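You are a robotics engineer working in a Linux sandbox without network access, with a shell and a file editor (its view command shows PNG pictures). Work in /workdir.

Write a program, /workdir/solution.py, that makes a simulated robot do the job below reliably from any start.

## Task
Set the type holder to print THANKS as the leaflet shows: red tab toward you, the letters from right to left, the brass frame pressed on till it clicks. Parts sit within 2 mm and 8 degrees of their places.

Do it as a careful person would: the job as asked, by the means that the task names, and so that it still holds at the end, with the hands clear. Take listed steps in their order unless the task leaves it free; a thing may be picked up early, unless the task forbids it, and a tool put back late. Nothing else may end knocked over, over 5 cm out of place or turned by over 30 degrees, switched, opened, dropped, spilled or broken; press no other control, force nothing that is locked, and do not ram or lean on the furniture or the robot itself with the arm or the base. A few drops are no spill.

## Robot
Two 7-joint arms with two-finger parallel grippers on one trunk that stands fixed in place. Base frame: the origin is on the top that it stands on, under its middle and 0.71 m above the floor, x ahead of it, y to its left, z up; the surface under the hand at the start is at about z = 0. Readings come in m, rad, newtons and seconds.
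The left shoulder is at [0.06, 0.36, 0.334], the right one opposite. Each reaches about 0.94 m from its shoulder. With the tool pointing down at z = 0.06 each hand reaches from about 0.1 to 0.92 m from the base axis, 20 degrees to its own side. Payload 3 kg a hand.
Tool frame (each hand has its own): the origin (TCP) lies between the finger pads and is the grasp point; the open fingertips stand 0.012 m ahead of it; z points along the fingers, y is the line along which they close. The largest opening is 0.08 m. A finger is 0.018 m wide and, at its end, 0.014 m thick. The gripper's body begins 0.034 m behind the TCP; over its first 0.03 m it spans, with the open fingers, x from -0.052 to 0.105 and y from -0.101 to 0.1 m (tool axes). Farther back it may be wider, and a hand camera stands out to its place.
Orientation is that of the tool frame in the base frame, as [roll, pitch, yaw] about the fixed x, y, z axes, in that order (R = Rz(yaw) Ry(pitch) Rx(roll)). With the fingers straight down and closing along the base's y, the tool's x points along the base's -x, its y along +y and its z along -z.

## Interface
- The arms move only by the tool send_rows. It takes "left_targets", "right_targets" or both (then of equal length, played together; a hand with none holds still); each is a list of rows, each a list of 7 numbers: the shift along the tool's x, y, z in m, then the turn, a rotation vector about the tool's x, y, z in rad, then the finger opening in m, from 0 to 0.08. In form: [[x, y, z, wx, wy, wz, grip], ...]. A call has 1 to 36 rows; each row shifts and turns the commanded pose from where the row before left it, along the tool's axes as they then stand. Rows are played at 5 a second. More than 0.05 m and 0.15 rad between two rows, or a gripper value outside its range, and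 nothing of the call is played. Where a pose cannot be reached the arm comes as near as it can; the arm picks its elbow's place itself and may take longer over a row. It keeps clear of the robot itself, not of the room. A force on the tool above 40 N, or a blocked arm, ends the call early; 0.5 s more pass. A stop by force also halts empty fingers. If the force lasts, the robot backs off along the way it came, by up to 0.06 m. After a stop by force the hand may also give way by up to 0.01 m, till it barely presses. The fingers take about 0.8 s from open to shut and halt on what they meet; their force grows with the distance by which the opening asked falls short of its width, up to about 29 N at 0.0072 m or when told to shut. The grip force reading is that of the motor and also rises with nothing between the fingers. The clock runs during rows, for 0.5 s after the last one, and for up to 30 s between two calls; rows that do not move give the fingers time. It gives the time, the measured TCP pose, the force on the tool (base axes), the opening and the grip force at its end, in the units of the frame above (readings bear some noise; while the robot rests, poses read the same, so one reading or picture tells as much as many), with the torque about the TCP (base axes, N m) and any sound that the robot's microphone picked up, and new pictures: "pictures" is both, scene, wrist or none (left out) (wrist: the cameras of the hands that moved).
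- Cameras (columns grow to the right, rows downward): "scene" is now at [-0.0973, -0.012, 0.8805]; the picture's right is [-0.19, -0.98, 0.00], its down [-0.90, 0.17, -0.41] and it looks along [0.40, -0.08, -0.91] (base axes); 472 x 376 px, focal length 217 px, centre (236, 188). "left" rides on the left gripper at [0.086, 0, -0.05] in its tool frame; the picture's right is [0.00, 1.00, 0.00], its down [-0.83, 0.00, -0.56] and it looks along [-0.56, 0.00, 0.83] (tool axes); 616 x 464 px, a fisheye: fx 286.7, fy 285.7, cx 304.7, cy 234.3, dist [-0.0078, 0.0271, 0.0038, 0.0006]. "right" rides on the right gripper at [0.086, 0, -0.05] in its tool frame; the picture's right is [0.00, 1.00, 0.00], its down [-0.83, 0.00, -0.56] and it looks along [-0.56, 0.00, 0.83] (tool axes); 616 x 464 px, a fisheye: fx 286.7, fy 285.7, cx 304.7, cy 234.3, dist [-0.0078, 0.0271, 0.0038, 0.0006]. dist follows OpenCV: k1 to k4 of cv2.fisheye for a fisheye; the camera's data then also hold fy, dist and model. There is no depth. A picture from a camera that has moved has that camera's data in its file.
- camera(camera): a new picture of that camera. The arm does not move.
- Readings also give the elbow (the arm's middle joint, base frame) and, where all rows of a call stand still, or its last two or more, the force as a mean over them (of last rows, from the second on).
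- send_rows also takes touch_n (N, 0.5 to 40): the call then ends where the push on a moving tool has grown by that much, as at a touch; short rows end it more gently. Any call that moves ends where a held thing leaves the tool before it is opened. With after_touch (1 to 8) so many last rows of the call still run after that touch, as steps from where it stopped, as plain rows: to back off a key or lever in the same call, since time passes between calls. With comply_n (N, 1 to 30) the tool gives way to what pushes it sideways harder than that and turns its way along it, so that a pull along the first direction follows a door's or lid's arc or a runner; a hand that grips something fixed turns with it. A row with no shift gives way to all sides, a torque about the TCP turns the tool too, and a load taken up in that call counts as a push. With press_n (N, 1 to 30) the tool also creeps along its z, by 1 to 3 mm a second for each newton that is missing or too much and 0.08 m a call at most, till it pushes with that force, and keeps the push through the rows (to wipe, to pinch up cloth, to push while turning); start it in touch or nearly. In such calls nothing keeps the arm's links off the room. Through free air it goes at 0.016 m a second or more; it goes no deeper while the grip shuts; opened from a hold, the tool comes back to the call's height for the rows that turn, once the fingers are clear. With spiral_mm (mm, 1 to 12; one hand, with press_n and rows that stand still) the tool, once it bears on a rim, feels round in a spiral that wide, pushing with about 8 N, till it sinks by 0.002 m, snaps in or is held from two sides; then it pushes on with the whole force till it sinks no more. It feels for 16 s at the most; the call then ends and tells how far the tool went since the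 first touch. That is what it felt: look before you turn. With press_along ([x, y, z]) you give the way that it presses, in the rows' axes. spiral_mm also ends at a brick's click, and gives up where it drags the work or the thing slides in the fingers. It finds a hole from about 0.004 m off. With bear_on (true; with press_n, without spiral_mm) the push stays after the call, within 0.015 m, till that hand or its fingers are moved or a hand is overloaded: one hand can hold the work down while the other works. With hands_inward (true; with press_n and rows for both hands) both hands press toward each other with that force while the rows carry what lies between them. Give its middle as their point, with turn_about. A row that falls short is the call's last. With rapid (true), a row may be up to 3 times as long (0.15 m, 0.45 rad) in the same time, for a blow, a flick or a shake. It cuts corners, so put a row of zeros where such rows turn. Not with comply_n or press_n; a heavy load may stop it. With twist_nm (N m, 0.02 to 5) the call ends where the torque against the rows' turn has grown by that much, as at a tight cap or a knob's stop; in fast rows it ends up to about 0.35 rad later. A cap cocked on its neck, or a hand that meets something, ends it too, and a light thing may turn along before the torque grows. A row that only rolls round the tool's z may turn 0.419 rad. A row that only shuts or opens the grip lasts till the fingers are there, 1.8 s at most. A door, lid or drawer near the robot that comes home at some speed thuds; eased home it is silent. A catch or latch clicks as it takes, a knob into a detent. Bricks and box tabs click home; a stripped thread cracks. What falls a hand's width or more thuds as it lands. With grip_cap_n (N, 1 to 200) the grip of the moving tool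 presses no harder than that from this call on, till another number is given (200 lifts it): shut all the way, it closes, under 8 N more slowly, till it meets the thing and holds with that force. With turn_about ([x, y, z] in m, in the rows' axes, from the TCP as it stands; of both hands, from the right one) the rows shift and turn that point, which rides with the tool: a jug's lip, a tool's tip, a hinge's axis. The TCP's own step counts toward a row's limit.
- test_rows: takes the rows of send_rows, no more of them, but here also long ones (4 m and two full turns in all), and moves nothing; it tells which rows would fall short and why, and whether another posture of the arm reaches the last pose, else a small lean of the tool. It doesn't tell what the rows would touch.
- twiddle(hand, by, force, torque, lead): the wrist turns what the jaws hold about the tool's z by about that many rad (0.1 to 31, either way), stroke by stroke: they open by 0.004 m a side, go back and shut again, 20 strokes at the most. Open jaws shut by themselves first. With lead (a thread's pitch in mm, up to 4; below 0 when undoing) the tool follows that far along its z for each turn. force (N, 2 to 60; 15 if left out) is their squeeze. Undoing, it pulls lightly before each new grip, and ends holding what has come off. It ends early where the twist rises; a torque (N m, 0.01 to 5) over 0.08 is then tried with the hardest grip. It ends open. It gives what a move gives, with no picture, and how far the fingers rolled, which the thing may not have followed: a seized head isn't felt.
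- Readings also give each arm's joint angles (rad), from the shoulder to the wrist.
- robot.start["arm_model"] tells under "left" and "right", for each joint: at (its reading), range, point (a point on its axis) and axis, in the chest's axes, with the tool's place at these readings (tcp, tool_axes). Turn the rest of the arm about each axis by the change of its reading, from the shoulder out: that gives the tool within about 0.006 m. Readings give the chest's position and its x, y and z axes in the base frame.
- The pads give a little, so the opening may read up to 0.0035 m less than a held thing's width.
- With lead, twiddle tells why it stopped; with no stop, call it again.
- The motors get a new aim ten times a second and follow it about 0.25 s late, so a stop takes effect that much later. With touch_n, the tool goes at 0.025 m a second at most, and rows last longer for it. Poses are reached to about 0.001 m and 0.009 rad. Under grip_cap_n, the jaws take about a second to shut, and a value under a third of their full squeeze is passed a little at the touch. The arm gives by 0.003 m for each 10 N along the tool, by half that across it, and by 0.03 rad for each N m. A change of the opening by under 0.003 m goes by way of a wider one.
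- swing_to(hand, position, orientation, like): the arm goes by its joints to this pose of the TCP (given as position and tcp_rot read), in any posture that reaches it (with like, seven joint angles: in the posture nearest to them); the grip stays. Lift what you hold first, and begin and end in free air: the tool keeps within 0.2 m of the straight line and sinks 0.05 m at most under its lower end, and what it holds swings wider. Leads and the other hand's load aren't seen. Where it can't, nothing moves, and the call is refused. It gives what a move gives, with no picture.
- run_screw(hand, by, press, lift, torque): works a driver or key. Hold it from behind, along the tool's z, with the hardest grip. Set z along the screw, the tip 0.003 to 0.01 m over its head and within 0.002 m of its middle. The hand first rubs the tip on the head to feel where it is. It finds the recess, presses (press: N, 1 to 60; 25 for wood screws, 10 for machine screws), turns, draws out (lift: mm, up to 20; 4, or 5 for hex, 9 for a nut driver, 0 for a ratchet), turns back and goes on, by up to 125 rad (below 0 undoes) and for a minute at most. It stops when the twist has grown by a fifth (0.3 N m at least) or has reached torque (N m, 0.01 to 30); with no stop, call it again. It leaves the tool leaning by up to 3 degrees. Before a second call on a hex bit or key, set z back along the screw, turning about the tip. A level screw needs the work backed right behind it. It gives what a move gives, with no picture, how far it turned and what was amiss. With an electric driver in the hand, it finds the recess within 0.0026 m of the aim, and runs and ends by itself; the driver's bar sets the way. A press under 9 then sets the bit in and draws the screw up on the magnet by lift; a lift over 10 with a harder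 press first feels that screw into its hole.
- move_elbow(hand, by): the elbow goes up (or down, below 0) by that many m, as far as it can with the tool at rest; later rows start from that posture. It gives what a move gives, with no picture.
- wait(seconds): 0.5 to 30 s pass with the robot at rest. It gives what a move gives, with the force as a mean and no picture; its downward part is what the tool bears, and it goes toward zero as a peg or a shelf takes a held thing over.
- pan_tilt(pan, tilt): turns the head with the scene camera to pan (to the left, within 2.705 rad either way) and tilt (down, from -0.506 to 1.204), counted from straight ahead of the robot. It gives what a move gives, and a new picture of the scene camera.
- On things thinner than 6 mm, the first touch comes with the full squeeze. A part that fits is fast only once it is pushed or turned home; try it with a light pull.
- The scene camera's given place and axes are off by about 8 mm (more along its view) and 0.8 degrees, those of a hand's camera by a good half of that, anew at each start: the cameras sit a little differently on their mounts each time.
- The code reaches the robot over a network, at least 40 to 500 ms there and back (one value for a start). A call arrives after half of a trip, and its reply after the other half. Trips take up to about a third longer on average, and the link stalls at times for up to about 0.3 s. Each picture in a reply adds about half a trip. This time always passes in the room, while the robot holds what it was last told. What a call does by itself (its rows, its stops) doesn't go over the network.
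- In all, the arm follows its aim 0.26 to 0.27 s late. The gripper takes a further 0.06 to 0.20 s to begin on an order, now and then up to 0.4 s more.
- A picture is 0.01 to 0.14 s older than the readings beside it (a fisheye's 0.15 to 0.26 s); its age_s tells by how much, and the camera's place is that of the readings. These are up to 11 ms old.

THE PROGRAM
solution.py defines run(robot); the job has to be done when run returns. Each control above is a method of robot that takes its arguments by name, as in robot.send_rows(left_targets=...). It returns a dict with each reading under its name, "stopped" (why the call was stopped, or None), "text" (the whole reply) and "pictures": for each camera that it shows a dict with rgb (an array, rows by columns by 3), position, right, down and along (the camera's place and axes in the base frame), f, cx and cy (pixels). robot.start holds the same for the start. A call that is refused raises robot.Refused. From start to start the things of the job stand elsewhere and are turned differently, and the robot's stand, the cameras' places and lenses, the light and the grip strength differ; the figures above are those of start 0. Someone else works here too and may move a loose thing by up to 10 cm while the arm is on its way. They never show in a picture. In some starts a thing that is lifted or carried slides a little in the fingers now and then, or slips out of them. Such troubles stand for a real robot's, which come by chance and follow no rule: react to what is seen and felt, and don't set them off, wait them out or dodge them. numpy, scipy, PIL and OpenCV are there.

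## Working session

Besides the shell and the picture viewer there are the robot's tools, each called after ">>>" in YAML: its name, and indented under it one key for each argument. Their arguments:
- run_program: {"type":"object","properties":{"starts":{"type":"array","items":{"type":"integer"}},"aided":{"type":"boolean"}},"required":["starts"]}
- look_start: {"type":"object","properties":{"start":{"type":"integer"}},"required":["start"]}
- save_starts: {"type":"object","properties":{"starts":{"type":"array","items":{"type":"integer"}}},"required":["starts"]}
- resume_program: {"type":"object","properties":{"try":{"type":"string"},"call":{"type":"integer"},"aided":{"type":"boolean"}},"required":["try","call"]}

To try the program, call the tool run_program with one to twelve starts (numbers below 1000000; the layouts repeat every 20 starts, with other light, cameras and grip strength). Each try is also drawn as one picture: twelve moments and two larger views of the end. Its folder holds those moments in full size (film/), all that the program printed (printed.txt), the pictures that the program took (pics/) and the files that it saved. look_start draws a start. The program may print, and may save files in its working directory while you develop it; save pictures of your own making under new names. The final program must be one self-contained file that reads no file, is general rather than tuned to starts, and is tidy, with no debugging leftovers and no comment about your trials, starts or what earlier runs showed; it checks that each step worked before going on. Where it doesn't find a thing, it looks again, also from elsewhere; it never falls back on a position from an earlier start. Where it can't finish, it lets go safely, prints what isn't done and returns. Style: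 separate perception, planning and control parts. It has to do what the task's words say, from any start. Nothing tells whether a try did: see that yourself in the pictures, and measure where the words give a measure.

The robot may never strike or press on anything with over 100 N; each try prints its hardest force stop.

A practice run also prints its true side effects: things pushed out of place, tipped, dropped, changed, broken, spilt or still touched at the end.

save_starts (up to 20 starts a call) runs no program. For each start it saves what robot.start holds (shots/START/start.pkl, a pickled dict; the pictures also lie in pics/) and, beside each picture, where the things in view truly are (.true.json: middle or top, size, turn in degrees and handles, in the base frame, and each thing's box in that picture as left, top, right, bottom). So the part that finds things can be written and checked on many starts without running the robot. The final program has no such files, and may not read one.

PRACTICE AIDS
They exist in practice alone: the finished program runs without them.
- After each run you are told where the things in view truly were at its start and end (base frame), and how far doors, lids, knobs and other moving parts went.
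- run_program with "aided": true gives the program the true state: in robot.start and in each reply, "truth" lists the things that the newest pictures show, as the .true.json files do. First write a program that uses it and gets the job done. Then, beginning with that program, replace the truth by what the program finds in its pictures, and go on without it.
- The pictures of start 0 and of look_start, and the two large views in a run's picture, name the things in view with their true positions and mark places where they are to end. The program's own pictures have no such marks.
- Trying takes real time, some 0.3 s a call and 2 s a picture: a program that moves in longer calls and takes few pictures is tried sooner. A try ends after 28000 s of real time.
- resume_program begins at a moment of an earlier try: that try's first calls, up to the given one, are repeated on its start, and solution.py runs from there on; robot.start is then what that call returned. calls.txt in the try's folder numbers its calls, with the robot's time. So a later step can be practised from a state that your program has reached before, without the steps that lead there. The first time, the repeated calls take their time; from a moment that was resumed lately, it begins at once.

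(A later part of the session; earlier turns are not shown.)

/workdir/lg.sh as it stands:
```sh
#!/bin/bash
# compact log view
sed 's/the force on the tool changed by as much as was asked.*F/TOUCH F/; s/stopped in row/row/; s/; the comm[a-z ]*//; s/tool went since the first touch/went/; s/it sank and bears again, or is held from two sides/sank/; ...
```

View /workdir/v/a.png

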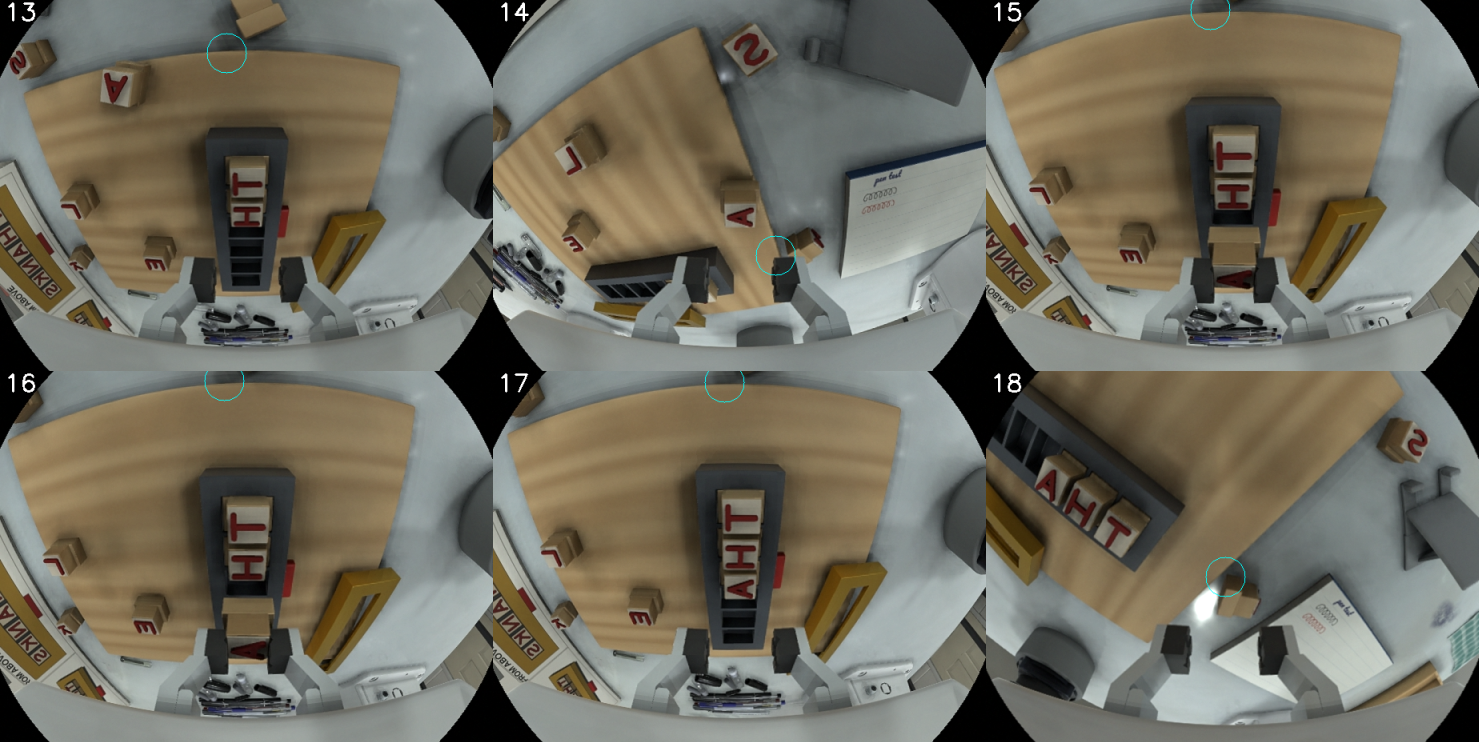

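```bash
cd /workdir; wc -l src/*.py; ls runs | tail -20; ./lg.sh 039_start77 220 | grep -E "SCENE|PLAN|TROUBLE|READ|END|test:|out of reach|FAILED|STRAIGHT" | head -60
```

```text
   130 src/a_geometry.py
   193 src/b_models.py
   177 src/c_views.py
   125 src/d_fitting.py
   175 src/e_search.py
    48 src/f_stereo.py
   111 src/g_blocks.py
   227 src/h_scene.py
    46 src/hh_tracking.py
    83 src/i_reach.py
   437 src/j_planning.py
   142 src/k_control.py
   200 src/l_handling.py
    72 src/m_survey.py
   153 src/n_job.py
  2319 total
034_start66
034_start72
034_start76
034_start79
035_start66
036_start66
037_start66
038_start66
039_start60
039_start66
039_start67
039_start68
039_start69
039_start70
039_start71
039_start73
039_start74
039_start75
039_start77
039_start78
[56 100s] SCENE filled set() holder [249.9,60.0,34.0] -90.0 frame [155.9,137.7,24.1] t12 None@343,259,10t90 S@407,-93,12t0 K@455,127,12t0 E@330,90,24t0 L@393,30,24t0 H@306,-9,24t0 N@257,-69,24t0 A@319,-57,24t0
[59 124s]   READ None -> T
[66 145s] PLAN block T tilt89 right c1.7 w20/25 y60p-11>y75p-10 lean0 rest90 at [374.2,135.0] later 1.5
[84 176s] PLAN block T tilt91 left c1.5 w20/32 y-105p-31>y-135p48 lean12 rest0 at [389.3,90.0] later 0.7
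[104 214s] PLAN block T tilt0 left c0.7 w20/32 y-44p-0>y-180p0 SEAT
[127 273s] PLAN block H tilt0 right c0.7 w20/32 y168p-0>y89p0 SEAT
[148 303s] PLAN block A tilt0 right c0.7 w20/32 y161p0>y89p0 SEAT
[171 348s] PLAN block N tilt0 left c0.8 w20/32 y-139p5>y-91p5 SEAT
[172 349s] TROUBLE the block is not where it was
[172 349s]   v18 again block FAILED truth letter n [15.8,27.0,16.0] tilt 90
[200 407s] SCENE filled {0,1,2} holder [249.9,58.2,34.0] -90.7 frame [156.2,136.8,24.1] t12 None@241,-95,10t91 E@330,89,24t0 S@407,-93,12t0 L@394,29,24t0 K@455,127,12t0
[203 441s]   READ None -> N
[207 448s] PLAN block N tilt91 left c2.3 w20/32 y-65p36>y-105p-39 lean16 rest0 at [374.7,149.2] later 0.7
[225 483s] PLAN block N tilt0 right c0.7 w20/32 y74p-0>y89p0 SEAT
[246 519s] PLAN block K tilt0 right c0.3 w20/32 y200p30>y90p30 lean0 rest0 at [389.7,104.2] later 0.7
[263 544s] PLAN block K tilt0 right c0.7 w20/32 y0p-0>y89p-0 SEAT
[284 593s] PLAN block S tilt0 left c1.0 w20/32 y-71p15>y-91p15 SEAT
[307 635s] PLAN frame None tilt12 right c2.3 w54/66 y85p3>y89p-0 SEAT
[325 668s] END real 808 s
```

```bash
cd /workdir; cat src/j_planning.py
```

```text
# =============================================================================
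# Planning: room for the hand
# =============================================================================
@dataclass
class Part:
    """Points on a moving part, how far its skin may lie from them, and the room it wants."""

    points: np.ndarray
    slack: float
    wanted: float

    def outermost(self):
        return self.points[ConvexHull(self.points).vertices]


def skin_of(solids, spacing):
    return np.vstack([surface_points(solid, spacing) for solid in solids])


@functools.cache
def hand_parts(width, opening):
    """The fingers over their whole stroke, the hand and the wrist."""
    both = np.concatenate([finger_solids(width), finger_solids(opening)], 1)
    fingers = np.stack([both.min(1), both.max(1)], 1)
    tips = np.vstack([skin_of(fingers[::4], 3.3 * MM), skin_of(fingers, 7 * MM)])
    return [Part(tips, 0, 4 * MM), Part(skin_of(HAND_SOLIDS, 12 * MM), 5 * MM, 10 * MM),
            Part(skin_of(WRIST_SOLIDS, 40 * MM), 12 * MM, 20 * MM)]


class Terrain:
    """The scene as a height map, grown by several radii to tell how near things come."""

    RADII = np.array([0, 1.5, 3, 6, 12, 24]) * MM
    ASIDE = np.float32([0, 0.8, 2.3, 4.5, 9, 18]) * MM
    LEAST_ROOM = 0.38

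    def __init__(self, scene, *without):
        self.grid = scene.grid
        skins = np.vstack([thing.skin for thing in scene.things(*without)])
        self.heights = np.maximum(scene.clutter, self.grid.highest(skins))
        self.layers = np.dstack([self.grid.grown(self.heights, radius) for radius in self.RADII])

    def room(self, tools, part, every=1):
        """For each pose, the part's distance from everything as a share of what it wants."""
        points = transform(tools, part.points[::every]).astype(np.float32)
        above = np.maximum(points[..., 2:] - self.grid.read(self.layers, points), 0)
        aside = np.maximum(self.ASIDE - np.float32(part.slack), 0)
        return np.sqrt((above ** 2 + aside ** 2).reshape(len(tools), -1).min(1)) / part.wanted

    def risk(self, tools, parts):
        """For each pose, a cost for lack of room; infinite where the hand does not fit."""
        risks = np.zeros(len(tools))
        for every, part in itertools.product((23, 5, 1), parts):
            fitting = np.flatnonzero(risks < np.inf)
            for chunk in np.split(fitting, range(200, len(fitting), 200)) if len(fitting) else []:
                room = self.room(tools[chunk], part, every)
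                lack = 2 * ramp(room, 1, 0) ** 2 * (every == 1)
                risks[chunk] += np.where(room < self.LEAST_ROOM, np.inf, lack)
        return risks

    def shows(self, point, eye):
        line = point + np.linspace(0.06, 1, 60)[:, None] * (eye - point)
        return (line[:, 2] > self.grid.read(self.heights, line)).all()

    def route(self, reach, start, end, opening, held=None):
        """Up, across and down to the end, no higher than is needed."""
        fingers, *others = hand_parts(opening, opening)
        parts = [Part(fingers.points[::3], 5 * MM, 15 * MM), *others]
        if held:
            parts.append(Part(transform(held.pose, skin_of(held.shape.solids, 7 * MM)), 9 * MM, 15 * MM))
        for height in np.arange(min(start[2, 3], end[2, 3]), 0.4, 0.02):
            up, over = (raised(tool, max(height - tool[2, 3], 0)) for tool in (start, end))
            way = np.array(reach.stages(up, over, 12 * MM, 6 * DEG))
            if all(self.room(way, part).min() > 0.85 for part in parts):
                break
        return [up] * (distance(start, up) > MM) + [over] * (distance(over, end) > MM) + [end]


# =============================================================================
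# Planning: grips
# =============================================================================
PAD_MIDDLE = 3.5 * MM
PAD = surface_points(box(16, 0, (-4, 11)), 2.5 * MM)
PAD_RIM = surface_points(box(21, 0, (-8, 13.5)), 1.5 * MM)
STEEPEST_HAND = 58 * DEG


@dataclass
class Grips:
    """Tool poses in a thing's own frame that share a closing axis and an opening, and their costs."""

    width: float
    opening: float
    holds: np.ndarray
    costs: np.ndarray
    arm: "Arm" = None

    @property
    def parts(self):
        return hand_parts(self.width, self.opening)

    def costing(self, more):
        """With these costs added, and without the grips that they rule out."""
        costs = self.costs + more
        return replace(self, holds=self.holds[costs < np.inf], costs=costs[costs < np.inf])


def covered(solids, axis, points):
    """For each point and box, whether the box lies behind the point along the axis."""
    inside = (points[..., None, :] >= solids[:, 0]) & (points[..., None, :] <= solids[:, 1])
    return np.delete(inside, axis, -1).all(-1)


def pinches(solids, axis, angles, spots):
    """Grips across an axis, with the pads' middle at each spot and turned by each angle."""
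    closing = [turn(z=np.pi / 2), np.eye(4), turn(x=np.pi / 2)][axis]
    turns = [closing @ turn(y=angle * DEG) @ turn(z=flip) @ FINGERS_DOWN @ shift(z=-PAD_MIDDLE)
             for angle in angles for flip in (0, np.pi)]
    holds = np.array([pose(spot) @ turned for spot in spots for turned in turns])
    sizes = (solids[:, 1] - solids[:, 0])[:, axis]
    widths = (covered(solids, axis, transform(holds, PAD_RIM)).any(1) * sizes).max(1)
    touching = covered(solids, axis, transform(holds, PAD)) & (sizes == widths[:, None])[:, None]
    contact = touching.any(2).mean(1)
    costs = np.where(contact > 0.28, 1.2 * (1 - contact), np.inf)
    return [Grips(width, width + 2 * play, holds, costs).costing(np.where(widths == width, extra, np.inf))
            for width in np.unique(sizes) for play, extra in ((6 * MM, 0), (2.5 * MM, 0.6))]


def spots_at(x, y, z):
    return np.array(list(itertools.product(x, y, z))) * MM


@functools.cache
def grips_of(shape):
    if shape is BLOCK:
        across, along, angles = (-6, -3, 0, 3, 6), np.arange(-9.5, 15, 3), range(0, 360, 5)
        wood, whole = shape.solids[:2], np.array([box(13, 15, (-12, 16))])
        upright = [pinches(wood, 0, angles, spots_at([0], across, along)),
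                   pinches(wood, 1, angles, spots_at(across, [0], along))]
        lengthwise = pinches(whole, 2, angles[::3], spots_at(across, across, [2]))
        groups = sum(upright, []) + [grips.costing(1) for grips in lengthwise]
    else:
        angles, along = range(-20, 21, 5), range(-30, 31, 10)
        groups = [grips.costing(cost) for depth, cost in ((2, 1.0), (0.5, 0.4), (-1.5, 0), (-3.5, 0))
                  for grips in pinches(shape.solids[:1], 1, angles, spots_at(along, [0], [depth]))]
    return [grips.costing(np.abs(grips.holds[:, 0, 3]) / (40 * MM)) for grips in groups if len(grips.holds)]


@functools.cache
def askew_grips(shape):
    """Grips with the hand rolled against the thing's faces: loose, but they fit in tight places."""
    angles = np.array([-20, -12, 12, 20]) * DEG * (1 if shape is BLOCK else 0.5)
    rolls = [shift(z=PAD_MIDDLE) @ turn(x=angle) @ shift(z=-PAD_MIDDLE) for angle in angles]
    roomy = [grips for grips in grips_of(shape) if grips.opening - grips.width > 10 * MM]
    return [Grips(grips.width, grips.width + 15 * MM, grips.holds @ roll, grips.costs + 2)
            for grips in roomy for roll in rolls]


def backed_off(tool, by):
    """The tool drawn back upward, keeping between the planes of its fingers."""
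    across = tool[:3, 1]
    return pose(by * unit(UP - across * across[2])) @ tool


# =============================================================================
# Planning: moving a thing
# =============================================================================
TAB_TOWARD_ROBOT = turn(z=-np.pi / 2)
STANDING = np.eye(4)
LYING = [turn(y=90 * DEG), turn(y=-90 * DEG), turn(x=103 * DEG), turn(x=-103 * DEG)]
# How far a standing block may lean about its x and its y axis and still fall back.
TIPPING = np.array([37, 29]) * DEG
HOOK_OPENING, HOOK_SPOTS = 24 * MM, spots_at((-20, 0, 20), [0], (0, 2.5))
SAFE_COST, HOPELESS_COST, DETOUR_GAIN = 2.4, 8.0, 0.5


@dataclass
class Plan:
    """An arm grips the thing at hold and lets it go at goal; it then comes to rest.

    later is the cost of the next stage, stages_left the number of stages still to come.
    """

    cost: float
    thing: Thing
    grips: Grips
    hold: np.ndarray
    goal: np.ndarray
    rest: np.ndarray
    later: float = 0.0
    stages_left: int = 0
    is_drag: bool = False

    @property
    def arm(self):
        return self.grips.arm

    @property
    def take(self):
        return self.thing.pose @ self.hold

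    @property
    def leave(self):
        return self.goal @ self.hold

    @property
    def space(self):
        """Points in the room that the plan needs."""
        hand = np.vstack([part.points for part in self.grips.parts[:2]])
        return np.vstack([transform(self.take, hand), transform(self.leave, hand), self.thing.at(self.rest).skin])


def rank_of(cost, later):
    return cost + 0.4 * later


def ranked(plans):
    return sorted(plans, key=lambda plan: rank_of(plan.cost, plan.later))


def one_of_each_kind(items, kind_of):
    kinds = {}
    for item in items:
        kinds.setdefault(kind_of(item), item)
    return list(kinds.values())


def kind_of_grip(arm, hold, fineness):
    return arm.side, *np.round(fineness * hold[:3, :3]).ravel()


def over_board(board, points, margin):
    inside = np.abs(transform(inverse(board.pose), points)) < BOARD.solids[0, 1] - margin
    return inside[..., :2].all(-1)


def seats_for(scene, thing):
    """The poses in which a block or the frame is in its place; the next free pocket for an unread block."""
    if thing.shape is FRAME:
        seat, half_turn = FRAME_SEAT, True
    else:
        seat = pocket(WORD.index(thing.letter or scene.missing_letters()[0]))
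        half_turn = thing.letter in (None, *HALF_TURN_LETTERS)
    return [scene.holder.pose @ seat @ turn(z=angle) for angle in (0, np.pi)[:1 + half_turn]]


def holder_is_ready(scene):
    """The tab points toward the robot, and no pocket hangs over the board's edge."""
    holder = scene.holder
    pockets = transform(holder.pose, [pocket(index)[:3, 3] for index in range(len(WORD))])
    borne = holder.bottom < 3 * MM or over_board(scene.board, pockets, 6 * MM).all()
    turned = np.linalg.norm(offset(placed(TAB_TOWARD_ROBOT, holder.position), holder.pose)[3:])
    return borne and tilt_of(holder.pose) < 2 * DEG and turned < 15 * DEG


def bare_board_costs(grips, holds, thing):
    """For each hold, a cost for the hand's nearness to a bare board on which the thing rests."""
    tools = thing.pose @ holds
    tips, hand = (transform(tools, part.outermost)[..., 2].min(1) - thing.bottom for part in grips.parts[:2])
    fits = (tilt_of(tools @ FINGERS_DOWN) < STEEPEST_HAND) & (tips > 2 * MM) & (hand > 4 * MM - BOARD_HEIGHT)
    return np.where(fits, 2 * ramp(tips, 4 * MM, 0) ** 2 + ramp(hand, 10 * MM, -BOARD_HEIGHT), np.inf)


def releases(choice, thing, leans):
    """Ways to let the thing go on a bare board so that it falls into its pose, best first.

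    Each holds the cost, the grips, the hold and the thing as it leans.
    """
    found = []
    for grips, lean in itertools.product(choice, leans):
        axis = grips.holds[0, :3, 1]
        tipping = TIPPING[np.abs(axis[:2]).argmax()]
        if abs(lean) < tipping - 7 * DEG:
            leaning = thing.at(thing.pose @ turn(*lean * axis))
            costs = grips.costs + 2 * (lean / tipping) ** 2
            ranks = costs + bare_board_costs(grips, grips.holds, leaning)
            found += [(ranks[index], costs[index], grips, grips.holds[index], leaning)
                      for index in np.flatnonzero(ranks < np.inf)]
    found = [release[1:] for release in sorted(found, key=lambda release: release[0])[:2000]]
    return one_of_each_kind(found, lambda release: kind_of_grip(release[1].arm, release[3].pose @ release[2], 4))


class Planner:
    """Finds ways to move one thing toward its place or, with room_for, out of that plan's way."""

    def __init__(self, scene, arms, thing, ignored=(), room_for=None):
        self.scene, self.arms, self.thing = scene, arms, thing
        self.terrain = Terrain(scene, thing, *ignored)
        self.goes_aside = room_for is not None
        space = room_for.space if room_for else np.zeros((0, 3))
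        self.reserved = scene.grid.grown(scene.grid.highest(space[space[:, 2] < 60 * MM]), 15 * MM) > 0
        self.known_places = {}

    def hand_costs(self, grips, tools, steepest=STEEPEST_HAND):
        """For each tool pose, a cost for the hand's lean, the arm's strain and the lack of room."""
        lean = tilt_of(tools @ FINGERS_DOWN) / steepest
        costs = np.where(lean <= 1, 0.3 * lean ** 2, np.inf) + grips.arm.reach.cost(tools)
        costs[costs < np.inf] += self.terrain.risk(tools[costs < np.inf], grips.parts)
        return costs

    def for_arms(self, choice, costs_of):
        """The grips for each of the arms, with more costs."""
        choice = [replace(grips, arm=arm) for grips in choice for arm in self.arms]
        choice = [grips.costing(costs_of(grips)) for grips in choice]
        return [grips for grips in choice if len(grips.holds)]

    def pick_ups(self, choice):
        return self.for_arms(choice, lambda grips: self.hand_costs(grips, self.thing.pose @ grips.holds))

    def to_seats(self, choice):
        """Plans that put the thing into its place with one of the grips."""
        plans = []
        for seat, grips in itertools.product(seats_for(self.scene, self.thing), choice):
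            grips = grips.costing(self.hand_costs(grips, seat @ grips.holds, 21 * DEG))
            plans += [Plan(cost, self.thing, grips, hold, seat, seat) for cost, hold in zip(grips.costs, grips.holds)]
        return ranked(plans)

    def free_places(self, lie, yaws, step, margin):
        """Poses of the thing on free parts of the board, and their costs."""
        board = self.scene.board
        height = board.position[2] - self.thing.at(lie).bottom
        spots = transform(board.pose, Grid((0, 0), BOARD.solids[0, 1, :2], step).cells().reshape(-1, 3))
        places = np.array([pose([*spot[:2], height]) @ turn(z=yaw) @ lie for spot in spots for yaw in yaws])
        return self.unblocked(places[over_board(board, transform(places, self.thing.shape.corners), margin).all(1)])

    def unblocked(self, places):
        """The places that nothing else takes up, and a cost for being hemmed in."""
        grid, outline = self.scene.grid, transform(places, skin_of(self.thing.shape.solids, 10 * MM))
        blocked = grid.read(self.terrain.layers, outline).max(1) > BOARD_HEIGHT + 2 * MM
        free = ~blocked[:, 3] & ~grid.read(self.reserved, outline).any(1)
        return places[free], blocked[free] @ (0, 0, 0, 0, 0.8, 0.4)

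    def places(self, lie):
        """Where the thing may come to rest in this lie, with the costs of that and of the next stage."""
        if self.thing.shape is HOLDER:
            places, costs = self.free_places(lie, [yaw_of(TAB_TOWARD_ROBOT)], 6 * MM, -6 * MM)
            way = np.linalg.norm(places[:, :2, 3] - self.thing.position[:2], axis=1)
            return places, costs + way / (30 * MM), 0 * costs
        if lie.tobytes() not in self.known_places:
            places, costs = self.free_places(lie, np.arange(0, 360, 15) * DEG, 15 * MM, 10 * MM)
            self.known_places[lie.tobytes()] = places, costs, self.later_costs(lie, places)
        return self.known_places[lie.tobytes()]

    def later_costs(self, lie, places):
        """The cost of taking the thing from each of the places on to its next stage."""
        resting = self.thing.at(lie)
        choice = self.for_arms(grips_of(resting.shape), lambda grips: bare_board_costs(grips, grips.holds, resting))
        plans = self.to_seats(choice) if lie is STANDING else self.onto_board(choice, STANDING)
        plans = [plan for plan in plans if plan.later < HOPELESS_COST]
        costs = np.full(len(places), HOPELESS_COST)
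        for plan in one_of_each_kind(plans, lambda plan: kind_of_grip(plan.arm, plan.hold, 2))[:10]:
            known = plan.cost - bare_board_costs(plan.grips, plan.hold[None], resting)
            open_to_it = costs > known
            costs[open_to_it] = np.minimum(costs[open_to_it],
                                           known + self.hand_costs(plan.grips, places[open_to_it] @ plan.hold))
        return costs

    def onto_board(self, choice, lie, leaning=True):
        """Plans that set the thing down on the board with one of the grips."""
        leans = np.arange(-28, 29, 4) * DEG if leaning and self.thing.shape is BLOCK else [0]
        stages_left, plans = 1 if lie is STANDING else 2, []
        for cost, grips, hold, thing in releases(choice, self.thing.at(lie), leans)[:16]:
            places, costs, later = self.places(lie)
            goals = places @ inverse(lie) @ thing.pose
            goals[:, 2, 3] = self.scene.board.position[2] - thing.bottom
            costs = cost + costs + grips.arm.reach.cost(goals @ hold)
            chosen = np.argsort(rank_of(costs, later))[:min(1000, np.isfinite(costs).sum())]
            costs[chosen] += self.terrain.risk(goals[chosen] @ hold, grips.parts)
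            plans += [Plan(costs[i], self.thing, grips, hold, goals[i], places[i], later[i], stages_left)
                      for i in chosen if costs[i] < np.inf]
        return ranked(plans)

    def drags(self):
        """Plans that hook a finger into the window of a leaning frame and pull it downhill till it lies flat."""
        frame = self.thing.pose @ turn(z=np.pi * (self.thing.pose[2, 1] > 0))
        slope = np.arctan2(-frame[2, 1], frame[2, 2])
        if not 10 * DEG < slope < 65 * DEG:
            return []
        flat = pose([*frame[:2, 3], USUAL_HEIGHT[FRAME]]) @ turn(z=yaw_of(frame))
        rests = np.array([flat @ shift(y=pull * MM) for pull in range(25, 75, 5)])
        rests, costs = self.unblocked(rests[over_board(self.scene.board, rests[:, :3, 3], 10 * MM)])
        later, askew, plans = self.later_costs(STANDING, rests), min(slope, 30 * DEG), []
        for arm, flip, (along, _, shallower) in itertools.product(self.arms, (0, np.pi), HOOK_SPOTS):
            hand = shift(along, HOOK_OPENING / 2) @ turn(z=flip) @ FINGERS_DOWN
            height = 7 * MM - WINDOW_HALF * np.sin(askew) + shallower
            take = frame @ turn(x=askew) @ shift(0, 7 * MM, height) @ hand
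            leaves = rests @ shift(0, WINDOW_HALF, 6 * MM) @ hand
            hold = inverse(self.thing.pose) @ take
            cost = abs(along) / (40 * MM) + shallower / (4 * MM)
            grips = Grips(HOOK_OPENING, HOOK_OPENING, hold[None], np.array([cost]), arm)
            totals = costs + grips.costs + self.hand_costs(grips, take[None]) + self.hand_costs(grips, leaves)
            plans += [Plan(totals[i], self.thing, grips, hold, leaves[i] @ inverse(hold), rests[i], later[i], 1, True)
                      for i in np.flatnonzero(totals < np.inf)]
        return ranked(plans)

    def stages(self):
        """Plans into the seat, then those that stand the thing up, then those that lay it in the open."""
        shape = self.thing.shape
        for askew in (False, True):
            choice = self.pick_ups(askew_grips(shape) if askew else grips_of(shape))
            if not (askew or self.goes_aside) and (shape is FRAME or self.thing.letter):
                yield self.to_seats(choice)
            for lies in ([STANDING], LYING)[:1 + (shape is BLOCK)]:
                plans = ranked(plan for lie in lies for plan in self.onto_board(choice, lie, not askew))
                yield [plan for plan in plans if self.goes_aside or plan.later < HOPELESS_COST]
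            if shape is FRAME and not askew:
                yield self.drags()

    def plans(self, safe_cost=SAFE_COST):
        """The safe plans of the first stage that has any; else all of them, the least risky first."""
        risky = []
        for plans in self.stages():
            safe_cost = min([safe_cost] + [max(plan.cost, plan.later) - DETOUR_GAIN for plan in risky])
            safe = [plan for plan in plans if max(plan.cost, 0 if self.goes_aside else plan.later + 0.2) < safe_cost]
            if safe:
                return safe
            risky += plans
        return sorted(risky, key=lambda plan: plan.cost + plan.later + 1.5 * plan.stages_left)


def letter_views(scene, arms, block):
    """Arms and tool poses from which the camera faces the block's letter, best first."""
    face, normal = transform(block.pose, LETTER_LEVEL * UP), block.pose[:3, 2]
    terrain, found = Terrain(scene), []
    for arm in arms:
        tools = np.array([aimed_at(arm.lens.mount, face, yaw * DEG, pitch * DEG, 0.15)
                          for yaw in range(0, 360, 15) for pitch in (-30, -15, 0, 15)])
        eyes = (tools @ arm.lens.mount)[:, :3, 3]
        facing = unit(eyes - face) @ normal
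        risks = terrain.risk(raised(tools, -15 * MM), hand_parts(FULL_OPENING, FULL_OPENING))
        costs = np.where(facing > 0.5, 3 * (1 - facing), np.inf) + arm.reach.cost(tools) + risks
        found += [(cost, arm, tool) for cost, tool, eye in zip(costs, tools, eyes)
                  if cost < np.inf and terrain.shows(face, eye)]
    return [view[1:] for view in sorted(found, key=lambda view: view[0])]
```

```bash
cd /workdir; cat src/k_control.py src/l_handling.py
```

```text
# =============================================================================
# Control: one arm
# =============================================================================
FULL_OPENING = 0.08
MOST_ROWS = 36
TRAVEL_HEIGHT = 0.38
OUT_OF_REACH = "out of reach"
# Joint angles at the parking pose from which the elbow stays up on the way to the board.
HOME_POSTURE = np.array([0, -44, -33, 138, -21, 81, -20]) * DEG


class Arm:
    """Moves a hand through poses given in the base frame, and takes its pictures."""

    def __init__(self, robot, side):
        self.robot, self.side = robot, side
        self.reach = Reach(robot.start, side)
        self.read(robot.start)
        self.aim = self.asked = self.tool
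        self.opening, self.lens = FULL_OPENING, None

    def read(self, reply):
        self.reply = reply
        self.tool = pose(reply[f"{self.side}_position"],
                         Rotation.from_euler("xyz", reply[f"{self.side}_tcp_rot"]).as_matrix())
        self.gap = reply[f"{self.side}_finger_gap"]
        self.joints = np.array(reply[f"{self.side}_joint angles"])

    def rows(self, poses, step, angle):
        """Rows through the poses, with a still row at each corner."""
        rows, last = [], self.aim
        for target in poses:
            rows += [[0.0] * 6] * bool(rows)
            for stage in self.reach.stages(last, target, step, angle):
                rows.append(offset(last, stage).tolist())
                last = stage
        return [row + [float(self.opening)] for row in rows]

    def send(self, rows, **options):
        """Play the rows; why the hand did not get to their end, or None."""
        self.read(self.robot.send_rows(**{f"{self.side}_targets": rows}, **options))
        self.asked = functools.reduce(np.matmul, [nudge(row[:6]) for row in rows], self.aim)
        missed = (np.abs(offset(self.asked, self.tool)) > spread(3, 3, 1.5, 1.5)).any()
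        stopped = self.reply["stopped"] or (OUT_OF_REACH if missed and OUT_OF_REACH in self.reply["text"] else None)
        self.aim = self.tool if stopped or "press_n" in options else self.asked
        return stopped

    def still(self, count):
        return [[0.0] * 6 + [float(self.opening)]] * count

    def move(self, *poses, step=0.04):
        """Go through the poses; Trouble if the hand is stopped on the way."""
        rows = self.rows(poses, step, 0.13)
        for first in range(0, len(rows), MOST_ROWS):
            stopped = self.send(rows[first:first + MOST_ROWS])
            if stopped == OUT_OF_REACH:
                self.read(self.robot.move_elbow(hand=self.side, by=0.4))
                self.aim = self.tool
                stopped = self.send(self.rows([self.asked], step, 0.13)[:MOST_ROWS])
            if stopped:
                raise Trouble(f"the {self.side} hand did not get there ({stopped.split(';')[0]})")

    def can_follow(self, poses):
        rows = self.rows(poses, 0.2, 0.8)
        rows = [row for row in rows if any(row[:6])] or rows
        try:
            reply = self.robot.test_rows(**{f"{self.side}_targets": rows})
        except self.robot.Refused:
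            return False
        return "fall short" not in reply["text"]

    def look(self, *poses):
        """Go through the poses, come to rest and take a picture."""
        if poses:
            self.move(*poses)
        self.send(self.still(2), pictures="wrist")
        if distance(self.aim, self.tool) > 2.5 * MM:
            self.aim = self.tool
        picture = self.reply["pictures"][self.side]
        self.lens = self.lens or Lens(picture, self.tool)
        return View(self.lens, picture["rgb"], self.tool, self.gap)

    def grip(self, opening):
        self.opening = min(opening, FULL_OPENING)
        self.send(self.still(2))

    def settle(self, target, tolerance, tries=3):
        """Correct the aim till the hand's reading is at the target."""
        for _ in range(tries):
            miss = offset(self.tool, target)
            if np.linalg.norm(miss[:3]) < tolerance and np.linalg.norm(miss[3:]) < 0.5 * DEG:
                break
            self.move(self.aim @ nudge(miss))

    def feel_toward(self, target, force, step):
        """Go slowly to the target; whether something was touched before."""
        step = max(step, distance(self.aim, target) / (MOST_ROWS - 1))
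        return bool(self.send(self.rows([target], step, 0.05), touch_n=force))

    def press(self, force, **options):
        """Push straight down with this force; whether a click was heard."""
        self.send(self.still(4), press_n=force, press_along=(-self.aim[2, :3]).tolist(), **options)
        return any(sound in str(self.reply.get("heard")) for sound in ("snap", "click"))

    def park(self):
        """Raise the hand clear of everything and take it out of the way, in its usual posture."""
        parking = self.reach.parking()
        if distance(self.tool, parking) > 0.02:
            self.rise()
            self.opening = FULL_OPENING
            self.send(self.rows([parking], 0.045, 0.145)[:MOST_ROWS])
        if distance(self.tool, parking) > 0.02 or np.abs(self.joints - HOME_POSTURE).max() > 15 * DEG:
            self.swing(parking, HOME_POSTURE)

    def swing(self, target, posture):
        angles = Rotation.from_matrix(target[:3, :3]).as_euler("xyz")
        self.read(self.robot.swing_to(hand=self.side, position=target[:3, 3].tolist(),
                                      orientation=angles.tolist(), like=posture.tolist()))
        self.aim = self.tool

    def come_down_straight(self, target):
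        """Start afresh and go to the target from high above it, in a straight posture."""
        opening, above = self.opening, placed(target, [*target[:2, 3], TRAVEL_HEIGHT])
        self.park()
        with contextlib.suppress(self.robot.Refused):
            self.swing(above, self.reach.straight_posture(above))
        self.opening = opening
        self.move(above, target)

    def rise(self):
        """Go straight up to the travel height; where the joints do not allow it, ease the wrist too."""
        top = raised(self.aim, TRAVEL_HEIGHT - self.aim[2, 3])
        for target in (top, tool_pose(top[:3, 3], self.reach.easy_yaw(top))):
            if self.tool[2, 3] < TRAVEL_HEIGHT - 0.03:
                self.send(self.rows([target], 0.04, 0.13)[:MOST_ROWS])

    def unwind(self):
        """Start afresh from the parking pose once the shoulder has wound itself up."""
        if abs(self.joints[2]) > 40 * DEG:
            self.park()


# =============================================================================
# Control: picking up and putting down
# =============================================================================
HOVER = 45 * MM
SQUEEZE = 9 * MM
TOUCH_FORCE = 5


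class Mover:
    """Carries out one plan, looking before and after each part of it."""

    def __init__(self, scene, terrain, plan):
        self.scene, self.terrain, self.plan = scene, terrain, plan
        self.arm, self.thing, self.grips = plan.arm, plan.thing, plan.grips
        self.held = self.taken_at = self.trying = None

    def route(self, end):
        return self.terrain.route(self.arm.reach, self.arm.aim, end, self.grips.opening, self.held)

    def tool_for(self, thing_pose):
        return thing_pose @ inverse(self.held.pose)

    def can_reach(self, *tools):
        """Whether the arm can go down to these poses, one after the other."""
        poses = [self.arm.aim]
        for tool in tools:
            poses += self.terrain.route(self.arm.reach, poses[-1], backed_off(tool, HOVER), self.grips.opening)
            poses += [tool, raised(tool, HOVER)]
        return self.arm.can_follow(poses[1:])

    @property
    def is_holding(self):
        return self.held is not None and -3.5 * MM < self.arm.gap - self.grips.width < 12 * MM

    def check_grip(self):
        if not self.is_holding or self.arm.gap > self.grips.opening - 4 * MM:
            raise Trouble(f"the {self.thing.shape.name} is not held as it should be")

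    def approach(self):
        """Bring the hand over the thing; whether the arm can go on from the posture that it arrives in."""
        arm, plan, hover = self.arm, self.plan, backed_off(self.plan.take, HOVER)
        arm.opening, self.trying = self.grips.opening, plan.take
        arm.move(*self.route(hover))
        if not self.can_reach(plan.take, plan.leave):
            arm.come_down_straight(hover)
        self.trying = None
        return self.can_reach(plan.take, plan.leave)

    def reach_for(self):
        """Bring the open fingers round the thing; it as it is seen, or None if that calls for a new plan."""
        arm, thing, hold = self.arm, self.thing, self.plan.hold
        view, others = arm.look(), self.scene.near(thing)
        seen = find_again(thing, view, others)
        read = reread(seen, view, others)
        if read.letter != thing.letter or seat_error(read, thing.pose, read.letter in HALF_TURN_LETTERS) > 4 * MM:
            self.scene.replace(thing, read)
            return None
        target = self.trying = seen.pose @ hold
        arm.move(backed_off(target, 28 * MM))
        arm.settle(backed_off(target, 28 * MM), 1.2 * MM)
        if not arm.feel_toward(arm.aim @ inverse(arm.tool) @ target, TOUCH_FORCE, 5 * MM):
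            arm.settle(target, MM, 2)
        elif arm.tool[2, 3] - target[2, 3] < 2 * MM:
            arm.move(raised(arm.aim, MM))
        else:
            raise Trouble(f"the fingers met something beside the {thing.shape.name}")
        return seen

    def pick_up(self, seen):
        arm, hold = self.arm, self.plan.hold
        arm.grip(self.grips.width - SQUEEZE)
        self.taken_at = arm.tool
        self.held = seen.at(inverse(hold @ nudge(offset(seen.pose @ hold, arm.tool) * (1, 0, 1, 0, 1, 0))))
        self.check_grip()
        arm.move(raised(arm.aim, HOVER), step=0.015)
        self.check_grip()
        self.trying = None

    def let_go(self):
        """Open the fingers and draw back."""
        self.arm.grip(self.grips.opening)
        self.held = None
        self.arm.move(backed_off(self.arm.aim, HOVER), step=0.02)

    def set_down(self):
        tool = self.tool_for(self.plan.goal)
        self.arm.move(*self.route(raised(tool, HOVER)))
        self.check_grip()
        self.arm.move(raised(tool, 8 * MM), step=0.02)
        self.arm.feel_toward(raised(tool, -5 * MM), 2.5, MM)
        self.let_go()
        self.see_where_it_rests()

    def drag(self):
        """Pull, then ease the finger off the thing and draw it out."""
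        arm = self.arm
        start = arm.aim
        arm.feel_toward(self.plan.leave, 15, 3 * MM)
        eased = pose(3 * MM * unit((start - arm.aim)[:3, 3])) @ arm.aim
        arm.move(eased, raised(eased, HOVER), step=0.02)
        self.trying = None
        self.see_where_it_rests()

    def see_where_it_rests(self):
        view, expected = self.arm.look(), self.thing.at(self.plan.rest)
        others = self.scene.near(expected, self.thing)
        seen = find_again(expected, view, others, 12 * MM, range(-18, 19, 6))
        self.scene.replace(self.thing, reread(seen, view, others))

    def put_back(self):
        """After trouble: leave what is still held where it came from, else below the hand."""
        arm = self.arm
        if self.is_holding and distance(arm.tool, self.taken_at) > 5 * MM:
            with contextlib.suppress(Trouble):
                arm.move(raised(arm.aim, 30 * MM))
                arm.move(*self.route(raised(self.taken_at, HOVER)))
                arm.move(raised(self.taken_at, 8 * MM), step=0.02)
        if self.is_holding:
            arm.feel_toward(raised(arm.aim, self.taken_at[2, 3] - arm.aim[2, 3] - 15 * MM), 2.5, MM)
        if self.held:
            self.let_go()

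    def aim_at_seat(self, seat, outlook):
        """From the outlook, see the holder and the held thing together; the tool's pose for the seat."""
        scene = self.scene
        view = self.arm.look(*self.route(outlook @ self.tool_for(scene.holder.pose @ seat)))
        self.check_grip()
        self.held = find_held(self.held, view)
        others = [self.held.at(view.tool @ self.held.pose), *scene.seated, *scene.near(scene.holder, self.thing)]
        scene.holder = find_again(scene.holder, view, others, yaws=(-3, 0, 3))
        return self.tool_for(scene.holder.pose @ seat)

    def press_in(self, tool, free_height, force):
        """Line up just above the seat and press down; whether a click was heard."""
        arm, above = self.arm, raised(tool, free_height)
        arm.move(raised(tool, arm.aim[2, 3] - tool[2, 3]), above, step=0.02)
        arm.settle(above, 0.4 * MM, 4)
        return arm.press(force, spiral_mm=3)

    def insert_block(self):
        arm, scene, index = self.arm, self.scene, WORD.index(self.thing.letter)
        seat = inverse(scene.holder.pose) @ self.plan.goal
        for _ in range(3):
            tool = self.aim_at_seat(seat, shift(z=36 * MM))
            self.press_in(tool, POCKET_DEPTH + 3 * MM, 10)
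            if arm.tool[2, 3] - tool[2, 3] < 3 * MM:
                break
            arm.move(raised(arm.aim, 25 * MM), step=0.01)
        else:
            raise Trouble(f"the {WORD[index]} does not go into its pocket")
        self.let_go()
        view = arm.look()
        others = scene.near(scene.holder, self.thing) + scene.seated
        placed_block = self.thing.at(scene.holder.pose @ seat)
        scene.holder = find_again(scene.holder, view, [placed_block, *others], yaws=(-3, 0, 3))
        block = pocket_block(scene.holder, index, [view], others)
        if not (block and is_seated(block, scene.holder, index)):
            raise Trouble(f"the {WORD[index]} does not sit in its pocket")
        scene.blocks.remove(self.thing)
        scene.filled.add(index)

    def press_frame_on(self):
        arm, scene = self.arm, self.scene
        seat = inverse(scene.holder.pose) @ self.plan.goal
        sides = [shift(*side * scene.holder.pose[:2, 1], 42 * MM) for side in (-75 * MM, 75 * MM)]
        tools = [side @ self.tool_for(self.plan.goal) for side in sides]
        outlook = sides[np.argmin([distance(tool, arm.tool) + (arm.reach.strain(tool) > 1) for tool in tools])]
        for _ in range(3):
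            tool = self.aim_at_seat(seat, outlook)
            clicked = self.press_in(tool, 18 * MM, 14)
            if not clicked and arm.tool[2, 3] - tool[2, 3] < 8 * MM:
                clicked = arm.press(25)
            if clicked or arm.tool[2, 3] - tool[2, 3] < MM:
                break
            arm.move(raised(tool, 42 * MM), step=0.01)
        else:
            raise Trouble("the frame does not click on")
        self.let_go()
        view = arm.look()
        seen = find_again(self.thing.at(scene.holder.pose @ seat), view, scene.seated)
        scene.frame = seen if clicked else fit(seen, [view], LOOSE, scene.seated)
        if not frame_is_on(scene.frame, scene.holder):
            raise Trouble("the frame does not sit on the holder")

    def carry_out(self):
        seen = self.reach_for()
        if not seen:
            return
        if self.plan.is_drag:
            self.drag()
            return
        self.pick_up(seen)
        if self.plan.stages_left:
            self.set_down()
        elif self.thing.shape is BLOCK:
            self.insert_block()
        else:
            self.press_frame_on()
```

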